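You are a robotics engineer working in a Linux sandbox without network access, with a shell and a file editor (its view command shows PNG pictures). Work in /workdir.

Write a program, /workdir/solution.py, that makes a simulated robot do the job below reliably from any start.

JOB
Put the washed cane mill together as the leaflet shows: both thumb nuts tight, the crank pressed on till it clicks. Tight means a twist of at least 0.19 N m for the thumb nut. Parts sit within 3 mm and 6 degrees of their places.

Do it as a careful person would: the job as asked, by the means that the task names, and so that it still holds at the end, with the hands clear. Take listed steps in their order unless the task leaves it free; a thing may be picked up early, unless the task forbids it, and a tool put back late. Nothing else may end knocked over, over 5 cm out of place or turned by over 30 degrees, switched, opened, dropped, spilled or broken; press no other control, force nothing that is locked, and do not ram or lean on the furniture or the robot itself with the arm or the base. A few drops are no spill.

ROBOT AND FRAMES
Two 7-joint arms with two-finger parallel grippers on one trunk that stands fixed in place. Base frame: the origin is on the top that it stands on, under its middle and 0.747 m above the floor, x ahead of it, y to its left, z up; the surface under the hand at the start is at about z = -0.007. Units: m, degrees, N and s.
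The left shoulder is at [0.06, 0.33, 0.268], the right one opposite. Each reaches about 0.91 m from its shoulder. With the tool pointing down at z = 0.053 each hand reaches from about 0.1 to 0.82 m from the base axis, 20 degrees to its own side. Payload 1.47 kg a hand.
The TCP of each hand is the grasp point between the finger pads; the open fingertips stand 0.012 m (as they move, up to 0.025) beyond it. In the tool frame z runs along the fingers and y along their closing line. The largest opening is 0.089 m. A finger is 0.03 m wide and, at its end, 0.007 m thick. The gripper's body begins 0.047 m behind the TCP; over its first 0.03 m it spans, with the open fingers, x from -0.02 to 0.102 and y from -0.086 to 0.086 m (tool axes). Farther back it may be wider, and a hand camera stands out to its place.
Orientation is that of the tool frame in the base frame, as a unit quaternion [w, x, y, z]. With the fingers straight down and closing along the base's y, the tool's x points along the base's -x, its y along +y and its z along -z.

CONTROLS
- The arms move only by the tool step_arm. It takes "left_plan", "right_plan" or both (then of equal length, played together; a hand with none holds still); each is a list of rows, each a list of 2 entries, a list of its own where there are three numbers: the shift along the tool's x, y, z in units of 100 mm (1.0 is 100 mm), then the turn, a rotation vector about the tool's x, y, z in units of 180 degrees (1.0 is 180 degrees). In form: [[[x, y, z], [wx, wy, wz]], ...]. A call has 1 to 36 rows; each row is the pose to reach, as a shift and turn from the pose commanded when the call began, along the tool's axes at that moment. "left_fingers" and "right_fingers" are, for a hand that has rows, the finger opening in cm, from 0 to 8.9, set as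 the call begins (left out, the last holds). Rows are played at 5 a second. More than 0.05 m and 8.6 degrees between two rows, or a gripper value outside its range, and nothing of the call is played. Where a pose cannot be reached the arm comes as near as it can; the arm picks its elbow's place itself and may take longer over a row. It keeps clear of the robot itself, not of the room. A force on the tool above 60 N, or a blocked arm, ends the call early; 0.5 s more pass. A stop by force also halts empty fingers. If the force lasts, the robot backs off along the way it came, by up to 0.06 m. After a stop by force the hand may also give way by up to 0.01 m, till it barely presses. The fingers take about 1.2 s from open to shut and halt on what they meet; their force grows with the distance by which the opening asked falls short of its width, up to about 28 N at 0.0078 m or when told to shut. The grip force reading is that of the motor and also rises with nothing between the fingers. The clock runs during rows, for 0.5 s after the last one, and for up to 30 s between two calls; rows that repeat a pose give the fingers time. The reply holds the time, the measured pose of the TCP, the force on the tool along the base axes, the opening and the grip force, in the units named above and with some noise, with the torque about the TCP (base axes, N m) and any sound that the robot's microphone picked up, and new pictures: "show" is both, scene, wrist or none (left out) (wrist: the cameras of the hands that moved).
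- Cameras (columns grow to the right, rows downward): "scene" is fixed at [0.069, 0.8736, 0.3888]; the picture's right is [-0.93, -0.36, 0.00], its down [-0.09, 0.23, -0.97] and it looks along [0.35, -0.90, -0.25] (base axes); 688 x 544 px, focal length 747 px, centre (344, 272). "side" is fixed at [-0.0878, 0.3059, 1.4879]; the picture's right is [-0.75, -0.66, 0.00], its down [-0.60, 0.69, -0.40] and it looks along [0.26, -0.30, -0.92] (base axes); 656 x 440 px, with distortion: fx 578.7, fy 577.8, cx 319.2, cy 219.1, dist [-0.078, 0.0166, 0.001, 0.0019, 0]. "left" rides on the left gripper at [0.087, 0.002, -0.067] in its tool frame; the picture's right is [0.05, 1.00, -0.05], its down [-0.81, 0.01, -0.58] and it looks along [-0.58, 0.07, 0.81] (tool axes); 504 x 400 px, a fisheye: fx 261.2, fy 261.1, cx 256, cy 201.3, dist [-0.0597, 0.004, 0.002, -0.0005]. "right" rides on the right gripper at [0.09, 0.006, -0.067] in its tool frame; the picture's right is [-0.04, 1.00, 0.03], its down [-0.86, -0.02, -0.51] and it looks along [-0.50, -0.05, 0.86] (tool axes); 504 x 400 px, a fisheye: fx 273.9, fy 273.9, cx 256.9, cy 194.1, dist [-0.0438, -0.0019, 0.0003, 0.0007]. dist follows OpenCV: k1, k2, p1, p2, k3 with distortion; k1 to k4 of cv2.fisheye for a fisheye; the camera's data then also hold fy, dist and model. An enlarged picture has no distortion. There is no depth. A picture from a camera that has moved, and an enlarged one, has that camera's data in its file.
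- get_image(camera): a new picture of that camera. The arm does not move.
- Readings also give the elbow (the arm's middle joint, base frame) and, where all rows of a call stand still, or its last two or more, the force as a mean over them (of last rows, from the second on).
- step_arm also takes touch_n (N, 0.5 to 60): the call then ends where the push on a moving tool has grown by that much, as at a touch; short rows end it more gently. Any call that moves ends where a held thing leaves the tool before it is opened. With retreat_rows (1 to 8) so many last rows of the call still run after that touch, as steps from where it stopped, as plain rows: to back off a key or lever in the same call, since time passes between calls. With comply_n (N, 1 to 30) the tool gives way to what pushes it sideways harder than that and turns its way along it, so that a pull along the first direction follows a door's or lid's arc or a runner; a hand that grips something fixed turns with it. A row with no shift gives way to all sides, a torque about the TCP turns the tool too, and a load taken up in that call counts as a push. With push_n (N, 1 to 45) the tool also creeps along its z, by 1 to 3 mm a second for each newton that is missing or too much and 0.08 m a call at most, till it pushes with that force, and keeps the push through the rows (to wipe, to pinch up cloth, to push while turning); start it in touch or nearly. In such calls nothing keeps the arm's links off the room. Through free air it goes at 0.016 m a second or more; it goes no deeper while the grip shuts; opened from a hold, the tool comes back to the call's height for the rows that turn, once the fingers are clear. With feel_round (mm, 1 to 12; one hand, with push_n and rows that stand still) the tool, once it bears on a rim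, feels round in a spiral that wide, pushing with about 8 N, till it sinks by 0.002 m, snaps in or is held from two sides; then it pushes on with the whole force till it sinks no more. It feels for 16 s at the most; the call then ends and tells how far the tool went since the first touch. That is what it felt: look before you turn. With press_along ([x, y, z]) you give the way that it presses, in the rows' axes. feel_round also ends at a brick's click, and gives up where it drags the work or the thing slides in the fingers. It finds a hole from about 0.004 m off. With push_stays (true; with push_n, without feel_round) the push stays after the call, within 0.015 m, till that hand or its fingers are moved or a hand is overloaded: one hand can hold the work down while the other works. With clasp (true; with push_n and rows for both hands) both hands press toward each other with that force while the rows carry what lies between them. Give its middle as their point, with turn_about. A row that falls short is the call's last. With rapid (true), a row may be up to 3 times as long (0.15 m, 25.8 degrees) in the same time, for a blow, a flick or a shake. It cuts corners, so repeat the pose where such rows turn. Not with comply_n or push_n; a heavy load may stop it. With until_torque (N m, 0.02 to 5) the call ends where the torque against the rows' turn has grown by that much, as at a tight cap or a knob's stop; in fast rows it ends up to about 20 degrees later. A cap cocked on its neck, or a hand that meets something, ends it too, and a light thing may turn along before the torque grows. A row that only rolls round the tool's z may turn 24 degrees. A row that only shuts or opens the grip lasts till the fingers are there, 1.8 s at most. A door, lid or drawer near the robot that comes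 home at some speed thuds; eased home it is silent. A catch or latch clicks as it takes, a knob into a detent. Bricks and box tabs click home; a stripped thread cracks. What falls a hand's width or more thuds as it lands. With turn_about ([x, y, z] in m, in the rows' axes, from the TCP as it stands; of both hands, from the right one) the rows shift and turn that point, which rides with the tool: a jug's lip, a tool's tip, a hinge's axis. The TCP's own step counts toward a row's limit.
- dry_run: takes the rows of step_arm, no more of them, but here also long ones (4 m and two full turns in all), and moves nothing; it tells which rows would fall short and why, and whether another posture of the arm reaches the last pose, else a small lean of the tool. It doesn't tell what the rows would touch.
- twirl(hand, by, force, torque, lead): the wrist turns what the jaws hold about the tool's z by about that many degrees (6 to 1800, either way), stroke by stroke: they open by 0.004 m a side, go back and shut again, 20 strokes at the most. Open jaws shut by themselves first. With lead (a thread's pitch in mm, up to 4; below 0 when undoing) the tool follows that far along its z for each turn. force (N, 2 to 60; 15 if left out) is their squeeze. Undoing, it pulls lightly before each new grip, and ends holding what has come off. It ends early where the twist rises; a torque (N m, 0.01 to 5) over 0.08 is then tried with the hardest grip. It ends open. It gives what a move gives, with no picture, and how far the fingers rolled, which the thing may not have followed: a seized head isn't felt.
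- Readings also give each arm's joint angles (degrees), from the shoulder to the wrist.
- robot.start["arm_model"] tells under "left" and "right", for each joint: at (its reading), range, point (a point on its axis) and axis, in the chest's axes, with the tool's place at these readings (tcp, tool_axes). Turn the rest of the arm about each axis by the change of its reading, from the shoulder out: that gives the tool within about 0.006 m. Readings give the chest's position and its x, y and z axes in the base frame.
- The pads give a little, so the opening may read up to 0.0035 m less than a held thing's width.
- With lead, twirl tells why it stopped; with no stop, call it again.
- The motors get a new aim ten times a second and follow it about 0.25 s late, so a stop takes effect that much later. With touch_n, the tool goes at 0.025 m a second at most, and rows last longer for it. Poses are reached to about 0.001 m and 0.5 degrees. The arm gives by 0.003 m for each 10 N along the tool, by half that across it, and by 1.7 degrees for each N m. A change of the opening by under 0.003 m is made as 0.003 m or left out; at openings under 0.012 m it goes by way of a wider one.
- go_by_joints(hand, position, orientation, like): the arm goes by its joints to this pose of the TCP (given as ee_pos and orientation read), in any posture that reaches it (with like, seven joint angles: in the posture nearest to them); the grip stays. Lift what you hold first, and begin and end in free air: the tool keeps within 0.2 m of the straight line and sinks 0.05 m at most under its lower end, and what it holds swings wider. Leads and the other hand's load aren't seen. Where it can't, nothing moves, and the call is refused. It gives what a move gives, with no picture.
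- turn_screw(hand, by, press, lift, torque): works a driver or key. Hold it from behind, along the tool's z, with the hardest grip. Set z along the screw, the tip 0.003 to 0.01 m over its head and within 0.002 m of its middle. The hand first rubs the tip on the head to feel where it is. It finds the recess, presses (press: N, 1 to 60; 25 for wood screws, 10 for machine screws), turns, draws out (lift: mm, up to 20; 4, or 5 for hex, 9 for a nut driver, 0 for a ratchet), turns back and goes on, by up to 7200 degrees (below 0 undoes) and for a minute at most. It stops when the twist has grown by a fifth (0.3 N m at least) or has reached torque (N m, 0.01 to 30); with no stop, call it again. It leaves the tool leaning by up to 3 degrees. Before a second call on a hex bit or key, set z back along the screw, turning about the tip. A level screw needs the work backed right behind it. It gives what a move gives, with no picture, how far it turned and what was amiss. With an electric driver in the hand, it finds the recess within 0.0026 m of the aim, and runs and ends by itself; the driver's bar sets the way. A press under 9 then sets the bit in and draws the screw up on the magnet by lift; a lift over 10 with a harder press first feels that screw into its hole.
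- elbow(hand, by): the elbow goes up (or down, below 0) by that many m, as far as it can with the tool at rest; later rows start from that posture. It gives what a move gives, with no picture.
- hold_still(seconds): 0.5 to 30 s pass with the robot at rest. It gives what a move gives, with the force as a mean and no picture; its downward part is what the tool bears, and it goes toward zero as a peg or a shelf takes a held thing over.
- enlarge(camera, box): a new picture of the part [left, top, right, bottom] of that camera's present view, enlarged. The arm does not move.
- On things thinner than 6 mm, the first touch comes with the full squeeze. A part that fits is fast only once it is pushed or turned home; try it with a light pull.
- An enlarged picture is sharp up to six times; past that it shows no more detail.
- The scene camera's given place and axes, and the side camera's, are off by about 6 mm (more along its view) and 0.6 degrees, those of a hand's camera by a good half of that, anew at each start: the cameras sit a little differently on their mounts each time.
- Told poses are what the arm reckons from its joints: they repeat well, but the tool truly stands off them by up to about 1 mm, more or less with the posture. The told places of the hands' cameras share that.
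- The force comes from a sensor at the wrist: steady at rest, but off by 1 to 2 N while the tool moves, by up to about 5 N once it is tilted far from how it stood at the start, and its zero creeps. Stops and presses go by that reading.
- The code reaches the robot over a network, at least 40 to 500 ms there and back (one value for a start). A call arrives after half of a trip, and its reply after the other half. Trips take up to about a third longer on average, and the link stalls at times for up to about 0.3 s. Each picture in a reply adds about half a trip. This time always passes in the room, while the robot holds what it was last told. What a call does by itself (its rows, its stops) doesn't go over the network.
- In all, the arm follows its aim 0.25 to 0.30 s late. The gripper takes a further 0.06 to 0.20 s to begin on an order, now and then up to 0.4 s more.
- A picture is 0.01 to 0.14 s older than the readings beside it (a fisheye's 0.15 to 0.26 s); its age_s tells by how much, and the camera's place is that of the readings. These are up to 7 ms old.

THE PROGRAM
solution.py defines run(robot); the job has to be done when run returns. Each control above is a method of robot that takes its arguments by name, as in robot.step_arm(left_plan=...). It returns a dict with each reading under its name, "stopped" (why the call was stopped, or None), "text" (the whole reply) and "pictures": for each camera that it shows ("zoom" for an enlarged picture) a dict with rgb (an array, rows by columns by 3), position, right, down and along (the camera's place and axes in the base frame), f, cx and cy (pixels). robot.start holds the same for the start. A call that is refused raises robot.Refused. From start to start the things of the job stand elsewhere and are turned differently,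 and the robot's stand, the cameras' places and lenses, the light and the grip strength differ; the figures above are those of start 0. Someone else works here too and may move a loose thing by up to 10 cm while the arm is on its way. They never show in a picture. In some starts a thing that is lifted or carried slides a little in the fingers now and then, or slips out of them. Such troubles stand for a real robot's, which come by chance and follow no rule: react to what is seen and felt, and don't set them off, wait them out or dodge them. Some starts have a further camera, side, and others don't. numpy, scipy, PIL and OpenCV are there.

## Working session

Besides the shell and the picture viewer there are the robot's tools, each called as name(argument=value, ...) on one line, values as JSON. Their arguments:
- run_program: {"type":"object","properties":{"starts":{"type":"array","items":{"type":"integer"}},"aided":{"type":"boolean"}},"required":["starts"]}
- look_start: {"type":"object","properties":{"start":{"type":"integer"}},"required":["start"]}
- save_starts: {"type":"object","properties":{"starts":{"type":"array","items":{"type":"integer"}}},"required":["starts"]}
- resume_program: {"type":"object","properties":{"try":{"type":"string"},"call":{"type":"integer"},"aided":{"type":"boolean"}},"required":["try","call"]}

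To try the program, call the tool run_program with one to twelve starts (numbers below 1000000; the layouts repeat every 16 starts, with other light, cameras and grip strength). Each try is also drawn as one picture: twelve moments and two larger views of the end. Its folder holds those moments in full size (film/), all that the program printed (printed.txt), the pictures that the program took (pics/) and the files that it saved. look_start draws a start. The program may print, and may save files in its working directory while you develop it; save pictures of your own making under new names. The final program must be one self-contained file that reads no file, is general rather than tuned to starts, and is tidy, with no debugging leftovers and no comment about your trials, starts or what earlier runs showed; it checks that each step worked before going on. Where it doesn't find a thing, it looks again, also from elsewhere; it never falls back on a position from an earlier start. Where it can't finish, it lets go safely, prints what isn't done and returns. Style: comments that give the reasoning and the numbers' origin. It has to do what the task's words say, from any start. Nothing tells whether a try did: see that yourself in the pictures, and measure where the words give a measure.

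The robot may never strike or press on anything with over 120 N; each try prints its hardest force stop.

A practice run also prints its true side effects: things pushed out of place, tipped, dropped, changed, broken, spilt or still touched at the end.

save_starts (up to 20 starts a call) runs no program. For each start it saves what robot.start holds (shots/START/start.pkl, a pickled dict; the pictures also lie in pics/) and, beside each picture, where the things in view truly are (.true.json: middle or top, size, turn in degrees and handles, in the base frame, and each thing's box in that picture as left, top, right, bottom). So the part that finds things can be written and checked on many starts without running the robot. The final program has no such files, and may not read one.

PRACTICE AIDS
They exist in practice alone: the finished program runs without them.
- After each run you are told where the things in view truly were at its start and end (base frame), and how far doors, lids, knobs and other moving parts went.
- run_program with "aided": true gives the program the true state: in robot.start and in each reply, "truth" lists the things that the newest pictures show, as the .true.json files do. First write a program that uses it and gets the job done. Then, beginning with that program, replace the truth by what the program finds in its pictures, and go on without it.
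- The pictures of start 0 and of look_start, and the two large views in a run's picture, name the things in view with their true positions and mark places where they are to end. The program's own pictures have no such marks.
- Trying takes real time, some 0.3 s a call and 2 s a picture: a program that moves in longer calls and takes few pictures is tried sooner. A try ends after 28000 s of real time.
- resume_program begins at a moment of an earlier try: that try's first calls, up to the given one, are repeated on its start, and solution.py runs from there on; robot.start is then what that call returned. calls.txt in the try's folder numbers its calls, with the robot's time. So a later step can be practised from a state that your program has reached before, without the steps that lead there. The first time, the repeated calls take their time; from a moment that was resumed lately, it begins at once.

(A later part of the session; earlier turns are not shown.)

```bash
cd /workdir && cat src/j_job.py
```

```text
# ----------------------------------------------------------------------------
# The job
# ----------------------------------------------------------------------------

HOVER = 0.007       # the last look is taken this far above the first possible touch
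GENTLY = 6          # newtons: with the overshoot, just under the 10 that make a part pivot between the pads
FIRMLY = 16         # for a part that its seat already guides; the pads hold about 20
CARRIES = 10        # a step is given up after so many
# A part finds its hole from 0.6 mm off. One camera errs mostly along its line of sight, so the tries (mm) spread that way.
TRIES = ((0, 0), (1, 0), (-1, 0), (2, 0), (-2, 0), (0.5, 0.9), (0.5, -0.9), (-0.5, 0.9), (-0.5, -0.9),
         (1.5, 0.9), (1.5, -0.9), (-1.5, 0.9), (-1.5, -0.9), (3, 0), (-3, 0))
PITCH = 1.25        # mm: the studs are M8
TIGHT = 0.32        # N m: the 0.19 asked for, and twice the 0.06 by which the wrist's reading scatters in a grip


class Job(Crew):
    def __init__(self, robot):
        super().__init__(robot)
        self.steps = leaflet()

    def goal(self, step):
        mill = self.scene.mill
        return pose(mill.T[:3, :3], mill.world(step.place))

    def choose(self, step):
        """The next carry toward this step: straight to its place, by way of the table, or to clear the way."""
        planners = [Planner(self, part) for part in self.scene.loose() if part.kind is step.kind]
        if not planners:
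            raise Trouble(f"no {step.kind.name} is to be seen")
        goal = Stop(self.goal(step), planners[0].turns, final=True)
        carry = cheapest(planner.route([goal]) for planner in planners)
        if carry.cost > 2 * HOP + 2:
            for planner in planners:
                self.locate(planner.part, self.views_round(planner.part, (-120, 0, 120)))
            carry = cheapest(planner.route([goal], list(planner.resting_stops())) for planner in planners)
        if not carry.arm:
            # It may have to be turned over by stages, or be brought into the open just as it lies.
            rests = step.kind.rests + step.kind.falls
            carry = cheapest(planner.route([goal], list(planner.resting_stops([*rests, pose(planner.part.T[:3, :3])])))
                             for planner in planners)
        if carry.arm:
            return carry
        wanted = planners[0].part
        ends = np.vstack([Body(wanted.shape, T, wanted.size).world(wanted.shape.skin) for T in (wanted.T, goal.T)])
        for other in sorted(set(self.scene.loose()) - {wanted}, key=lambda other: other.distance(ends).min())[:4]:
            without, mover = Planner(self, wanted, other), Planner(self, other)
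            if without.route([goal], list(without.resting_stops())).arm and (carry := mover.route(list(mover.resting_stops()))).arm:
                return carry
        raise Trouble(f"the fingers can't get at the {step.kind.name}")

    def locate(self, part, views):
        """Fits a part that lies on the table to close pictures; returns the move from its former pose."""
        before, middle = part.T, part.middle
        if not (views := self.scene.showing(part, views, 0.4)):
            return np.eye(4)
        self.scene.likeness(part, views, give=(0.004, 0.004, 0.001))
        log('locate', part.kind.name, part.likeness, part.seen, (part.middle - middle) / MM, 'tilt', angle(part.T[:3, 2], Z), 'z', (part.bottom - self.scene.level) / MM)  #D
        if (twin := self.scene.true_twin(part, views)) is not part and twin.likeness > LIKELY:
            self.scene.parts[self.scene.parts.index(part)] = twin
            raise Trouble(f"the {part.kind.name} looks different from near by")
        if part.likeness < FAINT:
            raise Lost(part, "isn't where it was seen")
        part.square_up()
        if part.kind.turns in (1, 2):
            return part.T @ invert(before)
        return shift(part.middle - middle) @ swing(before[:3, 2], part.T[:3, 2], middle)

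    def take(self, carry):
        scene, part, arm, grasp, tool = self.scene, carry.planner.part, carry.arm, carry.grasp, carry.tool
        lift = carry.planner.lift(part.T)
        arm.settle(grasp.width + 2 * GAP)
        self.travel(arm, shift(lift * Z) @ tool)
        arm.settle()
        self.review(arm, part.middle, part)
        # The last look comes with the pads' corners 15 mm above the part's top: someone may have moved it till then.
        tips = apply(tool, fingertip(grasp.width) * Z)[2] - 0.016 * abs(tool[2, 0])
        for height in (lift, min(part.world(part.shape.skin)[:, 2].max() + 0.015 - tips, lift)):
            if height < lift:
                arm.move(shift(height * Z) @ tool)
            tool = self.locate(part, [arm.close_up(part)]) @ tool
        # The part has been seen better than when the grasp was chosen: the hand may have to stay a little higher.
        rises = np.arange(0, 0.0021, 0.0005)
        room = scene.room(apply(tool, grasp.hand[:, :3]) + rises[:, None, None] * Z, grasp.hand[:, 3], scene.bodies(part))
        arm.shunned.append(shift(lift * Z) @ tool)
        if room.max() < -0.0003:
            raise Trouble(f"there is less room round the {part.kind.name} than it seemed")
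        tool = shift(rises[np.argmax(room >= -0.0003)] * Z) @ tool
        arm.move(shift((height - 0.008) * Z) @ tool)
        if arm.feel_down(tool, GENTLY, step=0.004):
            log('touch at pick', (arm.T[:3, 3] - tool[:3, 3]) / MM)  #D
            if arm.T[2, 3] > tool[2, 3] + 0.002:
                raise Trouble(f"the fingers met something on the way to the {part.kind.name}")
            tool = shift(0.001 * Z) @ arm.aim
            arm.move(tool)
        arm.settle(0)
        log('closed', arm.width / MM, 'for', grasp.width / MM, arm.force)  #D
        if not -0.004 < arm.width - grasp.width < 0.003:
            arm.settle(max(arm.width, grasp.width) + 2 * GAP)
            raise Lost(part, "isn't between the fingers")
        arm.shunned.pop()
        # The pads have centred the part and squared it up, so it sits as planned.
        arm.held, arm.hold, arm.grasp = part, invert(tool) @ part.T, grasp
        arm.rise(lift)
        self.measure_hold(arm)

    def measure_hold(self, arm):
        """Sees how the part sits in the hand. It can slide along the pads and pivot round their closing line."""
        part = arm.held
        view = arm.close_up(part)
        before, axes, pivot = arm.T @ arm.hold, arm.T[:3, :3], part.world(arm.grasp.grip.corners.mean(0))

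        def tried(move):
            trial = Part(part.kind, move @ before, part.size)
            self.scene.likeness(trial, [view], 0.003, (0.002, 0.0004, 0.001), (1, 3, 2), axes, instead_of=part)
            return trial

        best = tried(np.eye(4))
        if best.likeness < LIKELY:
            moves = [shift(axes @ (x, 0, z)) for x in (-0.005, 0, 0.005) for z in (-0.005, 0, 0.005, 0.01)]
            moves += [turn(axes[:, 1], degrees, pivot) for degrees in np.arange(-45, 46, np.degrees(0.005 / part.radius))]
            best = max(map(tried, moves), key=lambda trial: trial.likeness)
        log('hold', best.likeness, best.seen, (best.middle - part.middle) @ axes / MM, turn_vector(best.T @ invert(before)) @ axes)  #D
        if best.likeness > FAINT:
            part.T, arm.hold = best.T, invert(arm.T) @ best.T

    def held_costs(self, arm, stops, slack):
        """The costs of these stops' poses for the held part, as it sits in the fingers now."""
        planner, grasp = Planner(self, arm.held), Grasp(arm.grasp.grip, invert(arm.hold), arm.grasp.width)
        return np.concatenate([planner.costs(arm, stop, grasp, slack) for stop in stops])

    def best_pose(self, arm, stops, slack=0.0012):
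        costs = self.held_costs(arm, stops, slack)
        if np.isinf(costs.min()):
            raise Refusal(f"the {arm.held.kind.name} can't be put there as it is held")
        return np.concatenate([stop.poses for stop in stops])[costs.argmin()]

    def bring(self, arm, stops, slack=0.0012):
        """Carries the held part to above the best of these stops, and returns the pose that it is to have there."""
        T = self.best_pose(arm, stops, slack)
        self.travel(arm, shift(Planner(self, arm.held).lift(T) * Z) @ T @ invert(arm.hold))
        arm.settle()
        self.measure_hold(arm)
        self.review(arm, T[:3, 3], arm.held)
        return self.best_pose(arm, [Stop(T, 1)], slack)

    def let_go(self, arm):
        part, arm.held = arm.held, None
        arm.settle(arm.grasp.width + 2 * GAP)
        return part

    def set_down(self, arm, stops, slack=0.002):
        T = self.bring(arm, stops, slack)
        arm.move(shift(0.012 * Z) @ T @ invert(arm.hold))
        self.measure_hold(arm)
        arm.move(shift(0.004 * Z) @ T @ invert(arm.hold))
        if not arm.feel_down(shift(-0.008 * Z) @ T @ invert(arm.hold), 3):
            raise Trouble(f"nothing bears the {arm.held.kind.name}")
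        log('down', (arm.held.T[:3, 3] - T[:3, 3]) / MM, arm.force)  #D
        self.let_go(arm)
        self.withdraw(arm)

    def withdraw(self, arm):
        height = self.scene.ceiling - min(arm.T[2, 3] - 0.03, arm.held.bottom if arm.held else np.inf)
        if height > 0.003:
            arm.rise(height)

    def as_seen(self, arm, step, T):
        """The arm stands up to a millimetre off its readings, and its camera with it.
        So the place is found again in that camera, from the mill round it."""
        scene = self.scene
        plate = next(s for s in self.steps if s.kind is TOP_PLATE)
        on_plate = plate.part and step.kind in (BUSH, CRANK)
        host, nominal = (plate.part, self.goal(plate)) if on_plate else (scene.mill, scene.mill.T)
        seen, view = Part(host.kind, nominal, host.size), arm.look(ball(T[:3, 3], 0.065))
        support = fit(seen, [view], scene.bodies(host), 0.003, (0.001, 0.001, 0.0005), (0.15, 0.15, 0.3))
        log('host', support, seen.seen, ((seen.T @ invert(nominal) @ T)[:3, 3] - T[:3, 3]) / MM)  #D
        return seen.T @ invert(nominal) @ T if support > 0.45 and seen.seen > 50 else T

    def fit_part(self, arm, step, stop):
        scene, part, aside = self.scene, arm.held, np.zeros(3)
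        if step.kind is SHORT_ROLLER:
            # Its teeth must meet the gaps of the middle roller's, and its body passes those by only a millimetre.
            middle = next(s.part for s in self.steps if s.kind is LONG_ROLLER)
            stop = Stop(stop.T @ turn(Z, 180 / TEETH - bearing(middle.T[:3, 0] @ scene.mill.T[:3, :3])), TEETH, final=True)
            aside = 0.004 * np.sign(step.place[0]) * scene.mill.T[:3, 0]
        T = self.bring(arm, [stop])
        above = shift((step.rims[0] * part.size * MM + HOVER) * Z)
        arm.move(shift(aside + (part.T[2, 3] - T[2, 3]) * Z) @ T @ invert(arm.hold))
        arm.move(shift(aside) @ above @ T @ invert(arm.hold))
        arm.sounds = ""
        place = self.insert(arm, step, T)
        if step.kind is NUT:
            self.screw_on(arm, place)
        elif step.kind is CRANK:
            self.press_on(arm, place)
        else:
            self.let_go(arm)
            arm.rise(0.035)
            if not self.sits(part, place, [arm.close_up(part)]):
                self.withdraw(arm)
                if not self.sits(part, place, self.views_round(part)):
                    raise Trouble(f"the {part.kind.name} sits askew") if part.likeness > FAINT else Lost(part, "fell out")
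        # From here on, the drawing tells its place better than the pictures do.
        part.T = pose((swing(part.T[:3, 2], T[:3, 2]) @ part.T)[:3, :3], T[:3, 3])
        step.part, part.fitted = part, True
        self.withdraw(arm)

    def lower(self, arm, place, home, unloaded):
        """Goes down while the part still sinks, since a chamfer often gives way just as the touch ends the move.
        The hand yields to sideways force, whose friction would hold the part up."""
        before = np.inf
        while home < arm.held.T[2, 3] < before - 0.0004:
            before, (x, y, _) = arm.held.T[2, 3], GIVE * (arm.force - unloaded)
            arm.feel_down(shift((x, y, place[2, 3] - 0.002 - before)) @ arm.aim, GENTLY)
            log('in', (0, 0), (arm.held.T[:3, 3] - place[:3, 3]) @ np.array([np.cross(Z, arm.T[:3, 1]), arm.T[:3, 1], Z]).T / MM, (arm.force - unloaded) @ arm.T[:3, :3])  #D

    def twists(self, arm, T):
        """Up to four turns of 15 degrees, the way that the hand has more room for, round the held part's axis."""
        heading = bearing((arm.held.T @ invert(T))[:3, 0])
        free = np.isfinite(self.held_costs(arm, [Stop(turn(Z, heading, T[:3, 3]) @ T, 24)], 0.001))
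        count, way = max((np.cumprod(free[way::way][:4]).sum(), way) for way in (1, -1))
        return (turn(Z, 15 * way, arm.held.T[:3, 3]) for _ in range(count))

    def insert(self, arm, step, T):
        """Lowers the held part into its place, which it returns. Where it meets a rim, it tries again close by."""
        part = arm.held
        rims = T[2, 3] + step.rims * part.size * MM
        clear = rims[0] + 0.003
        for x, y in TRIES:
            self.measure_hold(arm)
            place, across = self.as_seen(arm, step, self.best_pose(arm, [Stop(T, 1)], 0.002)), arm.T[:3, 1]
            arm.move(shift((x * np.cross(Z, across) + y * across) * MM + (clear - T[2, 3]) * Z) @ place @ invert(arm.hold))
            log('try', (x, y))  #D
            home, unloaded = place[2, 3] + step.proud * MM, arm.force
            self.lower(arm, place, home, unloaded)
            # Twisting takes up the friction, so that a round part slides down its chamfer.
            # Besides, a bush isn't quite round: it binds in its hole over 35 degrees of a quarter turn.
            for twist in () if step.kind.turns else self.twists(arm, T):
                if part.T[2, 3] > home:
                    log('twist')  #D
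                    arm.press(4, twist @ arm.aim)
                    self.lower(arm, place, home, unloaded)
            if home < part.T[2, 3] < rims[0] - 0.0055:
                log('firm')  #D
                arm.press(FIRMLY)
                self.lower(arm, place, home, unloaded)
            # The hand may also have got down because the part gave way in the fingers.
            self.measure_hold(arm)
            if part.T[2, 3] < home + 0.0007 and angle(part.T[:3, 2], Z) < 5:
                return place
            # A bush stays on its axle for the next try: wedged in the top plate, it could lift that off the studs.
            clear = min(rims[rims > part.T[2, 3] - 0.004], default=rims[0]) + 0.003
            arm.rise(clear - (arm.aim @ arm.hold)[2, 3])
        raise Trouble(f"the {step.kind.name} won't go in")

    def screw_on(self, arm, place):
        """Turns the nut down till the wrist feels it tight. One that binds early or never bites is taken off again."""
        nut, arm.held = arm.held, None
        if norm(arm.hold[:2, 3]) > 0.001 or angle(arm.hold[:3, 2], -Z) > 2:
            # It has shifted in the fingers, but the wrist has to turn round the stud.
            arm.settle(arm.grasp.width + 2 * GAP)
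            arm.hold = invert(arm.grasp.T)
            tool = pose(place[:3, :3], nut.T[:3, 3]) @ arm.grasp.T
            arm.move(turn(Z, bearing(arm.T[:3, 0]) - bearing(tool[:3, 0]), tool[:3, 3]) @ tool)
        set_on = arm.aim  #D
        rolled = 0
        while True:
            reply = arm.call("twirl", hand=arm.side, by=720, force=15, torque=TIGHT, lead=PITCH)
            rolled, proud = rolled + reply["fingers rolled"], (arm.T @ arm.hold)[2, 3] - place[2, 3]
            log('twirl', reply['stopped'], rolled, ((arm.T @ arm.hold)[:3, 3] - place[:3, 3]) / MM, arm.sounds)  #D
            if reply["stopped"] or proud < -0.003 or rolled > 3600:
                break
        if "torque asked for" in (reply["stopped"] or "") and proud < 0.003:
            nut.T = place
            return
        for _ in range(int(rolled // 720) + 2):
            arm.call("twirl", hand=arm.side, by=-720, force=25, lead=-PITCH)
            log('undo', arm.width, (arm.T[2, 3] - set_on[2, 3]) / MM)  #D
            if arm.width < arm.grasp.width + GAP:
                arm.held = nut
                raise Trouble("the thumb nut didn't run down its thread")
        raise Stuck("a thumb nut neither gets tight nor comes off")

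    def press_on(self, arm, place):
        """The pads would slide on the hub before the catch takes, so the shut fingertips press on its top."""
        crank = self.let_go(arm)
        arm.rise(0.04)
        arm.settle(0)
        on_top = pose((swing(arm.aim[:3, 2], -Z) @ arm.aim)[:3, :3], place[:3, 3] + (HUB * crank.size * MM + fingertip(0)) * Z)
        arm.move(shift(0.01 * Z) @ on_top)
        arm.feel_down(shift(-0.003 * Z) @ on_top, 4)
        for force in (15, 25, 35, 45, 45):
            arm.press(force)
            log('press', force, (arm.T[:3, 3] - on_top[:3, 3]) / MM, arm.sounds)  #D
            if "snap" in arm.sounds or "click" in arm.sounds:
                crank.fitted = True
                break
        self.withdraw(arm)
        for _ in range(3):
            sits = self.sits(crank, place, self.views_round(crank))
            if not crank.fitted:
                raise Trouble("the crank didn't click") if crank.likeness > FAINT else Lost(crank, "fell off")
            if sits:
                return
            self.attempt(functools.partial(self.wind, arm, crank, place))
        raise Stuck("the crank has clicked, but isn't seen to stand as the leaflet shows")

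    def wind(self, arm, crank, place):
        """Turns the fitted crank by its hub till it points the right way."""
        end = place @ arm.grasp.T
        start = turn(Z, bearing(crank.T[:3, 0] @ place[:3, :3]), place[:3, 3]) @ end
        self.travel(arm, shift(0.08 * Z) @ start)
        arm.settle(arm.grasp.width + 4 * GAP)
        arm.move(shift(0.025 * Z) @ start)
        if not arm.feel_down(start, GENTLY, step=0.004):
            arm.settle(0)
            arm.play(line(arm.aim, end, 0.002, 2), until_torque=0.3)
            arm.settle(arm.grasp.width + 4 * GAP)
        self.withdraw(arm)

    def views_round(self, part, sides=(-50, 50)):
        front = -self.scene.mill.T[:3, 1]
        return [self.stand_over(part.middle, 0.38, Z + 0.6 * turn(Z, side)[:3, :3] @ front).close_up(part) for side in sides]

    def sits(self, part, place, views):
        """Whether the pictures show the part in its place, with a margin to the job's 3 mm and 6 degrees."""
        if self.scene.likeness(part, views, give=(0.001, 0.001, 0.003), lean=(2, 2, 5)) < LIKELY and len(views) > 1:
            # It may lean in its seat, where no search of the table would find it.
            leaning = [Part(part.kind, shift(up * Z) @ turn((x, y, 0), about=place[:3, 3]) @ place, part.size)
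                       for x in range(-14, 15, 7) for y in range(-14, 15, 7) for up in (0.003, 0.01)]
            best = max(part, *leaning, key=lambda trial: self.scene.likeness(trial, views, instead_of=part))
            part.T, part.likeness = best.T, best.likeness
        log('sits', part.kind.name, part.likeness, part.seen, (part.T[:3, 3] - place[:3, 3]) / MM, part.turned_from(place))  #D
        # A roller that leans by 2 degrees is 3 mm off at its teeth, and in its neighbour's way.
        straight = angle(part.T[:3, 2], Z) < 2 if part.kind.turns == TEETH else part.turned_from(place) < 5
        return part.likeness > FAINT and norm(part.T[:3, 3] - place[:3, 3]) < 0.0028 and straight

    def advance(self, step):
        """Makes one carry toward this step."""
        self.seek()
        if not any(part.kind is step.kind for part in self.scene.loose()):
            self.survey(fallen=True)
        self.checkpoint()  #D
        carry = self.choose(step)
        log('== carry', step.name, '|', carry.planner.part.kind.name, carry.planner.part.middle / MM, carry.arm.side, 'cost', carry.cost, 'w', carry.grasp.grip.width, 'lean', angle(carry.tool[:3, 2], -Z), angle((carry.stop.T @ carry.grasp.T)[:3, 2], -Z), 'final' if carry.stop.final else carry.stop.T[:3, 3])  #D
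        self.take(carry)
        if carry.stop.final:
            self.fit_part(carry.arm, step, carry.stop)
        else:
            self.set_down(carry.arm, [carry.stop])

    def clear_hands(self):
        for arm in self.arms:
            self.withdraw(arm)
            if part := arm.held:
                try:
                    self.set_down(arm, list(Planner(self, part).resting_stops()), slack=0.004)
                except Refusal:
                    # It can't be laid flat as it is held, so it is lowered as it hangs.
                    self.set_down(arm, list(Planner(self, part).resting_stops([pose(part.T[:3, :3])])), slack=0.004)

    def attempt(self, *actions):
        """Does these things in turn, and tells whether all went well."""
        try:
            for action in actions:
                action()
        except Trouble as trouble:
            print("Setback:", trouble)
            log('TROUBLE', trouble)  #D
            if isinstance(trouble, Lost):
                self.scene.forget(trouble.part)
            return False
        return True

    def park_both(self):
        """The arm that is further out goes first, since the other may have to swing past its place."""
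        for arm in sorted(self.arms, key=lambda arm: -arm.T[1, 3] * np.sign(arm.shoulder[1])):
            self.park(arm)

    def look_round(self):
        self.park_both()
        self.find_mill()
        self.calibrate()
        self.survey()

    def assemble(self):
        if not any(self.attempt(self.look_round) for _ in range(3)):
            return
        for step in self.steps:
            for _ in range(CARRIES):
                if not step.part:
                    self.attempt(self.clear_hands, functools.partial(self.advance, step))
            if not step.part:
                return

    def finish(self):
        if not any(self.attempt(self.clear_hands, self.park_both) for _ in range(3)):
            print("Not done: hands clear")
        for step in self.steps:
            if not step.part:
                print("Not done:", step.name)


def run(robot):
    job = Job(robot)
    try:
        job.assemble()
    except Stuck as reason:
        print("Stopped:", reason)
    finally:
        job.finish()
```

run_program(starts=[1,2,3,4,7,8,0,10], aided=true)

```text
start 1: the program ran to its end; ended at 1335 s after 718 calls; force stops 0; side effects: none; picture: runs/029_start1/film.png
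truly, at the start (base frame, m): short-axle roller middle [0.089, 0.13, 0.053], turned 12.0 degrees; long-axle roller middle [0.219, 0.014, 0.075], turned -109.0 degrees; short-axle roller middle [0.289, 0.553, 0.053], turned -75.0 degrees; flanged bush middle [0.191, 0.316, 0.006], turned 132.0 degrees; flanged bush middle [0.547, 0.375, 0.006], turned 175.0 degrees; flanged bush middle [0.42, 0.178, 0.006], turned -106.0 degrees; flanged bush middle [0.236, 0.309, 0.006], turned -1.0 degrees; flanged bush middle [0.547, 0.487, 0.006], turned -101.0 degrees; flanged bush middle [0.513, 0.005, 0.006], turned -169.0 degrees; mill top plate middle [0.236, -0.216, 0.017], turned -100.0 degrees; feed plate middle [0.368, -0.256, 0.037], turned -91.0 degrees; juice chute middle [0.319, -0.145, 0.011], turned -81.0 degrees; tasting cup middle [0.105, -0.15, 0.012], turned -45.0 degrees; juice strainer middle [0.434, -0.3, 0.01], turned 173.0 degrees; thumb nut middle [0.229, 0.18, 0.004], turned 131.0 degrees; thumb nut middle [0.3, -0.39, 0.004], turned 163.0 degrees
truly, at the end (base frame, m): short-axle roller middle [0.334, 0.032, 0.092], turned 2.0 degrees; long-axle roller middle [0.339, 0.086, 0.104], turned -79.0 degrees; short-axle roller middle [0.345, 0.139, 0.092], turned -151.0 degrees; flanged bush middle [0.334, 0.032, 0.136], turned 107.0 degrees; flanged bush middle [0.339, 0.086, 0.042], turned -159.0 degrees; flanged bush middle [0.339, 0.086, 0.136], turned -80.0 degrees; flanged bush middle [0.345, 0.138, 0.136], turned -38.0 degrees; flanged bush middle [0.334, 0.032, 0.042], turned 147.0 degrees; flanged bush middle [0.344, 0.139, 0.042], turned -142.0 degrees; mill top plate middle [0.339, 0.085, 0.132], turned 84.0 degrees; feed plate middle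 [0.299, 0.117, 0.065], turned 85.0 degrees; juice chute middle [0.268, 0.036, 0.04], turned -96.0 degrees; tasting cup middle [0.233, 0.039, 0.016], turned 15.0 degrees; juice strainer middle [0.233, 0.04, 0.03], turned 33.0 degrees; thumb nut middle [0.35, 0.19, 0.145], turned -161.0 degrees; thumb nut middle [0.329, -0.019, 0.145], turned 85.0 degrees

start 2: the program ran to its end; ended at 1873 s after 1315 calls; force stops 0; side effects: none; picture: runs/029_start2/film.png
truly, at the start (base frame, m): short-axle roller middle [0.458, 0.131, 0.054], turned 17.0 degrees; long-axle roller middle [0.145, 0.492, 0.066], turned 164.0 degrees; short-axle roller middle [0.426, 0.671, 0.025], turned -174.0 degrees; flanged bush middle [0.53, 0.291, 0.007], turned 176.0 degrees; flanged bush middle [0.571, 0.348, 0.007], turned 29.0 degrees; flanged bush middle [0.321, 0.394, 0.013], turned -143.0 degrees; flanged bush middle [0.452, 0.28, 0.007], turned 107.0 degrees; flanged bush middle [0.493, 0.345, 0.007], turned 115.0 degrees; flanged bush middle [0.195, 0.17, 0.007], turned -81.0 degrees; mill top plate middle [0.273, -0.123, 0.018], turned -85.0 degrees; feed plate middle [0.377, -0.21, 0.038], turned -76.0 degrees; juice chute middle [0.182, -0.109, 0.006], turned 123.0 degrees; tasting cup middle [0.459, -0.39, 0.013], turned 72.0 degrees; juice strainer middle [0.347, -0.366, 0.006], turned -2.0 degrees; thumb nut middle [0.381, 0.048, 0.006], turned 158.0 degrees; thumb nut middle [0.431, 0.205, 0.005], turned 84.0 degrees
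truly, at the end (base frame, m): short-axle roller middle [0.34, 0.215, 0.094], turned 7.0 degrees; long-axle roller middle [0.337, 0.162, 0.106], turned 76.0 degrees; short-axle roller middle [0.334, 0.107, 0.094], turned -69.0 degrees; flanged bush middle [0.34, 0.216, 0.043], turned 113.0 degrees; flanged bush middle [0.337, 0.161, 0.043], turned 27.0 degrees; flanged bush middle [0.34, 0.215, 0.139], turned -162.0 degrees; flanged bush middle [0.337, 0.161, 0.139], turned 103.0 degrees; flanged bush middle [0.334, 0.107, 0.043], turned 51.0 degrees; flanged bush middle [0.334, 0.106, 0.139], turned -66.0 degrees; mill top plate middle [0.337, 0.161, 0.135], turned -93.0 degrees; feed plate middle [0.295, 0.191, 0.067], turned 87.0 degrees; juice chute middle [0.267, 0.108, 0.041], turned -93.0 degrees; tasting cup middle [0.231, 0.11, 0.016], turned -106.0 degrees; juice strainer middle [0.232, 0.11, 0.031], turned 149.0 degrees; thumb nut middle [0.331, 0.054, 0.148], turned 101.0 degrees; thumb nut middle [0.343, 0.268, 0.148], turned -15.0 degrees
Not done: crank clicked onto the long axle

start 3: the program ran to its end; ended at 1910 s after 893 calls; force stops 0; side effects: none; picture: runs/029_start3/film.png
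truly, at the start (base frame, m): short-axle roller middle [0.547, 0.215, 0.052], turned -10.0 degrees; long-axle roller middle [0.239, 0.037, 0.067], turned 90.0 degrees; short-axle roller middle [0.447, 0.437, 0.052], turned -29.0 degrees; flanged bush middle [0.164, 0.49, 0.005], turned -30.0 degrees; flanged bush middle [0.525, 0.328, 0.005], turned -123.0 degrees; flanged bush middle [0.266, 0.11, 0.005], turned 33.0 degrees; flanged bush middle [0.358, 0.564, 0.005], turned 12.0 degrees; flanged bush middle [0.24, 0.221, 0.005], turned -148.0 degrees; flanged bush middle [0.169, 0.411, 0.005], turned 164.0 degrees; mill top plate middle [0.286, -0.186, 0.016], turned -85.0 degrees; feed plate middle [0.421, -0.269, 0.036], turned -92.0 degrees; juice chute middle [0.451, 0.037, 0.005], turned -139.0 degrees; tasting cup middle [0.531, 0.111, 0.011], turned 140.0 degrees; juice strainer middle [0.356, -0.295, 0.01], turned -104.0 degrees; thumb nut middle [0.108, -0.148, 0.003], turned 172.0 degrees; thumb nut middle [0.484, -0.146, 0.003], turned -8.0 degrees
truly, at the end (base frame, m): short-axle roller middle [0.342, 0.152, 0.091], turned -27.0 degrees; long-axle roller middle [0.34, 0.097, 0.103], turned 86.0 degrees; short-axle roller middle [0.337, 0.044, 0.091], turned -82.0 degrees; flanged bush middle [0.341, 0.152, 0.135], turned -112.0 degrees; flanged bush middle [0.34, 0.097, 0.135], turned -155.0 degrees; flanged bush middle [0.337, 0.044, 0.041], turned 158.0 degrees; flanged bush middle [0.34, 0.098, 0.041], turned -69.0 degrees; flanged bush middle [0.342, 0.152, 0.041], turned -37.0 degrees; flanged bush middle [0.338, 0.044, 0.135], turned 118.0 degrees; mill top plate middle [0.34, 0.098, 0.132], turned -92.0 degrees; feed plate middle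 [0.298, 0.126, 0.064], turned 88.0 degrees; juice chute middle [0.271, 0.044, 0.039], turned -92.0 degrees; tasting cup middle [0.236, 0.045, 0.014], turned 33.0 degrees; juice strainer middle [0.236, 0.045, 0.029], turned 44.0 degrees; thumb nut middle [0.336, -0.008, 0.145], turned 34.0 degrees; thumb nut middle [0.344, 0.204, 0.145], turned -10.0 degrees

start 4: the program ran to its end; ended at 1804 s after 844 calls; force stops 0; side effects: none; picture: runs/029_start4/film.png
truly, at the start (base frame, m): short-axle roller middle [0.301, 0.263, 0.049], turned -180.0 degrees; long-axle roller middle [0.181, 0.257, 0.061], turned 127.0 degrees; short-axle roller middle [0.532, 0.645, 0.049], turned -122.0 degrees; flanged bush middle [0.627, 0.253, 0.001], turned 54.0 degrees; flanged bush middle [0.546, 0.292, 0.001], turned 71.0 degrees; flanged bush middle [0.48, 0.201, 0.001], turned 176.0 degrees; flanged bush middle [0.247, 0.52, 0.001], turned -90.0 degrees; flanged bush middle [0.3, 0.653, 0.001], turned -4.0 degrees; flanged bush middle [0.343, 0.452, 0.007], turned -30.0 degrees; mill top plate middle [0.208, -0.101, 0.013], turned -89.0 degrees; feed plate middle [0.376, -0.193, 0.033], turned -99.0 degrees; juice chute middle [0.439, 0.072, 0.001], turned -168.0 degrees; tasting cup middle [0.292, -0.109, 0.013], turned 96.0 degrees; juice strainer middle [0.228, -0.354, 0.001], turned 160.0 degrees; thumb nut middle [0.469, 0.127, -0.001], turned 80.0 degrees; thumb nut middle [0.373, -0.373, -0.001], turned 176.0 degrees
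truly, at the end (base frame, m): short-axle roller middle [0.344, 0.125, 0.089], turned 138.0 degrees; long-axle roller middle [0.358, 0.178, 0.102], turned 128.0 degrees; short-axle roller middle [0.372, 0.231, 0.089], turned -171.0 degrees; flanged bush middle [0.358, 0.178, 0.038], turned 39.0 degrees; flanged bush middle [0.344, 0.125, 0.038], turned -47.0 degrees; flanged bush middle [0.372, 0.231, 0.038], turned -167.0 degrees; flanged bush middle [0.373, 0.232, 0.134], turned -149.0 degrees; flanged bush middle [0.345, 0.125, 0.134], turned -81.0 degrees; flanged bush middle [0.358, 0.178, 0.134], turned -68.0 degrees; mill top plate middle [0.358, 0.178, 0.13], turned -105.0 degrees; feed plate middle [0.323, 0.216, 0.062], turned 75.0 degrees; juice chute middle [0.278, 0.139, 0.036], turned -105.0 degrees; tasting cup middle [0.244, 0.149, 0.011], turned 4.0 degrees; juice strainer middle [0.244, 0.149, 0.026], turned -4.0 degrees; thumb nut middle [0.386, 0.282, 0.144], turned -38.0 degrees; thumb nut middle [0.33, 0.073, 0.144], turned 179.0 degrees

start 7: the program ran to its end; ended at 1486 s after 745 calls; force stops 0; side effects: none; picture: runs/029_start7/film.png
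truly, at the start (base frame, m): short-axle roller middle [0.427, 0.397, 0.054], turned 168.0 degrees; long-axle roller middle [0.196, 0.067, 0.065], turned 28.0 degrees; short-axle roller middle [0.081, 0.449, 0.054], turned 19.0 degrees; flanged bush middle [0.107, 0.202, 0.008], turned -47.0 degrees; flanged bush middle [0.483, 0.215, 0.008], turned -132.0 degrees; flanged bush middle [0.353, 0.094, 0.008], turned -144.0 degrees; flanged bush middle [0.5, 0.12, 0.008], turned 164.0 degrees; flanged bush middle [0.207, 0.14, 0.008], turned 4.0 degrees; flanged bush middle [0.289, 0.235, 0.013], turned 102.0 degrees; mill top plate middle [0.193, -0.287, 0.019], turned -99.0 degrees; feed plate middle [0.311, -0.358, 0.038], turned -97.0 degrees; juice chute middle [0.267, -0.31, 0.013], turned 69.0 degrees; tasting cup middle [0.315, -0.23, 0.019], turned 161.0 degrees; juice strainer middle [0.379, -0.38, 0.01], turned -150.0 degrees; thumb nut middle [0.174, -0.126, 0.006], turned 65.0 degrees; thumb nut middle [0.117, 0.021, 0.006], turned -19.0 degrees
truly, at the end (base frame, m): short-axle roller middle [0.288, 0.054, 0.093], turned 121.0 degrees; long-axle roller middle [0.282, 0.002, 0.104], turned 34.0 degrees; short-axle roller middle [0.276, -0.051, 0.093], turned -111.0 degrees; flanged bush middle [0.276, -0.051, 0.136], turned -35.0 degrees; flanged bush middle [0.282, 0.002, 0.043], turned -153.0 degrees; flanged bush middle [0.288, 0.054, 0.136], turned -162.0 degrees; flanged bush middle [0.288, 0.054, 0.043], turned 128.0 degrees; flanged bush middle [0.277, -0.051, 0.043], turned 23.0 degrees; flanged bush middle [0.282, 0.001, 0.136], turned -154.0 degrees; mill top plate middle [0.281, 0.002, 0.132], turned -96.0 degrees; feed plate middle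 [0.243, 0.033, 0.066], turned 84.0 degrees; juice chute middle [0.211, -0.046, 0.041], turned -96.0 degrees; tasting cup middle [0.177, -0.042, 0.017], turned -71.0 degrees; juice strainer middle [0.177, -0.042, 0.031], turned 22.0 degrees; thumb nut middle [0.271, -0.102, 0.145], turned 141.0 degrees; thumb nut middle [0.294, 0.105, 0.145], turned 104.0 degrees

start 8: the program ran to its end; ended at 1536 s after 725 calls; force stops 0; side effects: none; picture: runs/029_start8/film.png
truly, at the start (base frame, m): short-axle roller middle [0.483, 0.014, 0.055], turned 46.0 degrees; long-axle roller middle [0.16, -0.072, 0.068], turned -90.0 degrees; short-axle roller middle [0.493, 0.315, 0.055], turned 85.0 degrees; flanged bush middle [0.279, 0.421, 0.007], turned -149.0 degrees; flanged bush middle [0.26, 0.115, 0.013], turned -95.0 degrees; flanged bush middle [0.527, -0.108, 0.007], turned -129.0 degrees; flanged bush middle [0.094, 0.115, 0.007], turned -69.0 degrees; flanged bush middle [0.235, -0.005, 0.007], turned -173.0 degrees; flanged bush middle [0.27, 0.338, 0.013], turned -136.0 degrees; mill top plate middle [0.282, -0.389, 0.019], turned -102.0 degrees; feed plate middle [0.414, -0.408, 0.039], turned -75.0 degrees; juice chute middle [0.5, -0.213, 0.007], turned 130.0 degrees; tasting cup middle [0.169, -0.352, 0.013], turned 49.0 degrees; juice strainer middle [0.365, -0.442, 0.012], turned -7.0 degrees; thumb nut middle [0.462, -0.105, 0.005], turned -41.0 degrees; thumb nut middle [0.419, -0.563, 0.005], turned 93.0 degrees
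truly, at the end (base frame, m): short-axle roller middle [0.343, -0.119, 0.096], turned 56.0 degrees; long-axle roller middle [0.341, -0.062, 0.109], turned -116.0 degrees; short-axle roller middle [0.339, -0.008, 0.096], turned 56.0 degrees; flanged bush middle [0.339, -0.007, 0.142], turned 151.0 degrees; flanged bush middle [0.343, -0.119, 0.044], turned -107.0 degrees; flanged bush middle [0.341, -0.063, 0.044], turned -129.0 degrees; flanged bush middle [0.341, -0.062, 0.144], turned -175.0 degrees; flanged bush middle [0.339, -0.008, 0.044], turned -156.0 degrees; flanged bush middle [0.343, -0.118, 0.143], turned 167.0 degrees; mill top plate middle [0.341, -0.062, 0.138], turned 92.0 degrees; feed plate middle [0.294, -0.037, 0.069], turned 92.0 degrees; juice chute middle [0.274, -0.124, 0.042], turned -88.0 degrees; tasting cup middle [0.237, -0.125, 0.017], turned -161.0 degrees; juice strainer middle [0.238, -0.125, 0.032], turned 71.0 degrees; thumb nut middle [0.344, -0.172, 0.152], turned -78.0 degrees; thumb nut middle [0.336, 0.046, 0.152], turned -175.0 degrees

start 0: the program ran to its end; ended at 1891 s after 1385 calls; force stops 1, the hardest at 74 N; side effects: none; picture: runs/029_start0/film.png
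truly, at the start (base frame, m): short-axle roller middle [0.48, -0.138, 0.051], turned -14.0 degrees; long-axle roller middle [0.346, 0.36, 0.063], turned -150.0 degrees; short-axle roller middle [0.139, -0.002, 0.051], turned -66.0 degrees; flanged bush middle [0.22, -0.025, 0.003], turned -8.0 degrees; flanged bush middle [0.244, -0.084, 0.003], turned -116.0 degrees; flanged bush middle [0.543, -0.065, 0.003], turned 47.0 degrees; flanged bush middle [0.424, -0.05, 0.003], turned -96.0 degrees; flanged bush middle [0.48, 0.319, 0.003], turned 169.0 degrees; flanged bush middle [0.585, 0.104, 0.003], turned 61.0 degrees; mill top plate middle [0.201, -0.431, 0.014], turned -91.0 degrees; feed plate middle [0.333, -0.521, 0.035], turned -94.0 degrees; juice chute middle [0.407, -0.664, 0.002], turned -176.0 degrees; tasting cup middle [0.444, -0.415, 0.008], turned -5.0 degrees; juice strainer middle [0.276, -0.66, 0.002], turned -48.0 degrees; thumb nut middle [0.351, -0.389, 0.006], turned -127.0 degrees; thumb nut middle [0.429, -0.552, 0.001], turned -20.0 degrees
truly, at the end (base frame, m): short-axle roller middle [0.34, -0.083, 0.092], turned -3.0 degrees; long-axle roller middle [0.33, -0.139, 0.104], turned 151.0 degrees; short-axle roller middle [0.322, -0.193, 0.092], turned -106.0 degrees; flanged bush middle [0.339, -0.083, 0.137], turned -36.0 degrees; flanged bush middle [0.34, -0.083, 0.04], turned -125.0 degrees; flanged bush middle [0.33, -0.139, 0.04], turned 36.0 degrees; flanged bush middle [0.322, -0.193, 0.137], turned -144.0 degrees; flanged bush middle [0.322, -0.193, 0.04], turned 51.0 degrees; flanged bush middle [0.33, -0.139, 0.137], turned 26.0 degrees; mill top plate middle [0.33, -0.139, 0.133], turned 81.0 degrees; feed plate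 middle [0.291, -0.104, 0.064], turned 81.0 degrees; juice chute middle [0.253, -0.185, 0.04], turned -99.0 degrees; tasting cup middle [0.217, -0.179, 0.012], turned 172.0 degrees; juice strainer middle [0.217, -0.179, 0.027], turned 137.0 degrees; thumb nut middle [0.313, -0.246, 0.147], turned 41.0 degrees; thumb nut middle [0.348, -0.03, 0.147], turned -167.0 degrees
Not done: crank clicked onto the long axle

start 10: the program ran to its end; ended at 1480 s after 774 calls; force stops 0; side effects: none; picture: runs/029_start10/film.png
truly, at the start (base frame, m): short-axle roller middle [0.465, 0.324, 0.047], turned -111.0 degrees; long-axle roller middle [0.223, 0.259, 0.065], turned 136.0 degrees; short-axle roller middle [0.101, 0.148, 0.047], turned 81.0 degrees; flanged bush middle [0.381, 0.251, 0.0], turned -45.0 degrees; flanged bush middle [0.129, 0.001, 0.0], turned -26.0 degrees; flanged bush middle [0.129, 0.07, 0.0], turned 102.0 degrees; flanged bush middle [0.405, 0.172, 0.0], turned -117.0 degrees; flanged bush middle [0.492, 0.127, 0.0], turned -33.0 degrees; flanged bush middle [0.184, 0.332, 0.006], turned 98.0 degrees; mill top plate middle [0.335, -0.289, 0.011], turned -75.0 degrees; feed plate middle [0.478, -0.309, 0.031], turned -82.0 degrees; juice chute middle [0.43, -0.482, 0.0], turned -134.0 degrees; tasting cup middle [0.521, -0.203, 0.009], turned -66.0 degrees; juice strainer middle [0.184, -0.12, 0.0], turned 38.0 degrees; thumb nut middle [0.423, -0.049, -0.002], turned 134.0 degrees; thumb nut middle [0.438, 0.066, -0.002], turned 123.0 degrees
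truly, at the end (base frame, m): short-axle roller middle [0.302, 0.073, 0.087], turned -147.0 degrees; long-axle roller middle [0.316, 0.021, 0.099], turned 113.0 degrees; short-axle roller middle [0.331, -0.032, 0.087], turned 84.0 degrees; flanged bush middle [0.33, -0.031, 0.036], turned -104.0 degrees; flanged bush middle [0.302, 0.073, 0.131], turned 46.0 degrees; flanged bush middle [0.316, 0.021, 0.131], turned 131.0 degrees; flanged bush middle [0.302, 0.073, 0.036], turned -44.0 degrees; flanged bush middle [0.316, 0.021, 0.036], turned -47.0 degrees; flanged bush middle [0.33, -0.032, 0.131], turned 85.0 degrees; mill top plate middle [0.316, 0.021, 0.128], turned 105.0 degrees; feed plate middle [0.267, 0.036, 0.06], turned 105.0 degrees; juice chute middle [0.266, -0.051, 0.034], turned -75.0 degrees; tasting cup middle [0.232, -0.06, 0.01], turned 127.0 degrees; juice strainer middle [0.232, -0.061, 0.024], turned -7.0 degrees; thumb nut middle [0.344, -0.082, 0.141], turned 41.0 degrees; thumb nut middle [0.288, 0.124, 0.141], turned 22.0 degrees
```

```bash
cd /workdir; for s in 1 2 3 4 7 8 0 10; do echo "--- $s"; grep -h TROUBLE runs/029_start$s/log.txt | cut -c1-150 | head -20; done
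```

```text
--- 1
[532s c387 cpu49] TROUBLE the fingers met something on the way to the strainer
[722s c505 cpu58] TROUBLE the arm finds no way there
[1227s c647 cpu67] TROUBLE the crank can't be put there as it is held
--- 2
[642s c456 cpu39] TROUBLE the bush isn't where it was seen
[1010s c613 cpu45] TROUBLE there is less room round the thumb nut than it seemed
[1473s c793 cpu55] TROUBLE the arm fell short of its aim
[1534s c869 cpu56] TROUBLE no crank is to be seen
[1589s c943 cpu58] TROUBLE no crank is to be seen
[1644s c1017 cpu59] TROUBLE no crank is to be seen
[1700s c1091 cpu60] TROUBLE no crank is to be seen
[1757s c1165 cpu61] TROUBLE no crank is to be seen
[1813s c1239 cpu62] TROUBLE no crank is to be seen
[1870s c1313 cpu64] TROUBLE no crank is to be seen
--- 3
[204s c133 cpu75] TROUBLE the bush isn't where it was seen
[371s c233 cpu84] TROUBLE the long-axle roller isn't where it was seen
[443s c271 cpu87] TROUBLE the chute isn't where it was seen
[509s c311 cpu97] TROUBLE the chute isn't where it was seen
--- 4
[555s c319 cpu51] TROUBLE the feed plate looks different from near by
[741s c413 cpu58] TROUBLE the chute isn't between the fingers
[811s c452 cpu61] TROUBLE the chute can't be put there as it is held
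[838s c466 cpu62] TROUBLE the chute isn't where it was seen
[871s c487 cpu66] TROUBLE the chute isn't where it was seen
[905s c510 cpu67] TROUBLE the chute isn't between the fingers
--- 7
--- 8
[310s c202 cpu48] TROUBLE the thumb nut isn't where it was seen
--- 0
[155s c133 cpu36] TROUBLE the bush isn't where it was seen
[216s c185 cpu40] TROUBLE the bush slipped out of the fingers
[566s c441 cpu56] TROUBLE the chute slipped out of the fingers
[609s c472 cpu58] TROUBLE the chute can't be put there as it is held
[1391s c772 cpu76] TROUBLE the crank slipped out of the fingers
[1535s c866 cpu78] TROUBLE the arm fell short of its aim
[1585s c940 cpu79] TROUBLE no crank is to be seen
[1634s c1014 cpu80] TROUBLE no crank is to be seen
[1684s c1088 cpu81] TROUBLE no crank is to be seen
[1735s c1162 cpu83] TROUBLE no crank is to be seen
[1783s c1236 cpu84] TROUBLE no crank is to be seen
[1836s c1310 cpu85] TROUBLE no crank is to be seen
[1886s c1384 cpu86] TROUBLE no crank is to be seen
--- 10
[746s c514 cpu83] TROUBLE the thumb nut isn't where it was seen
```

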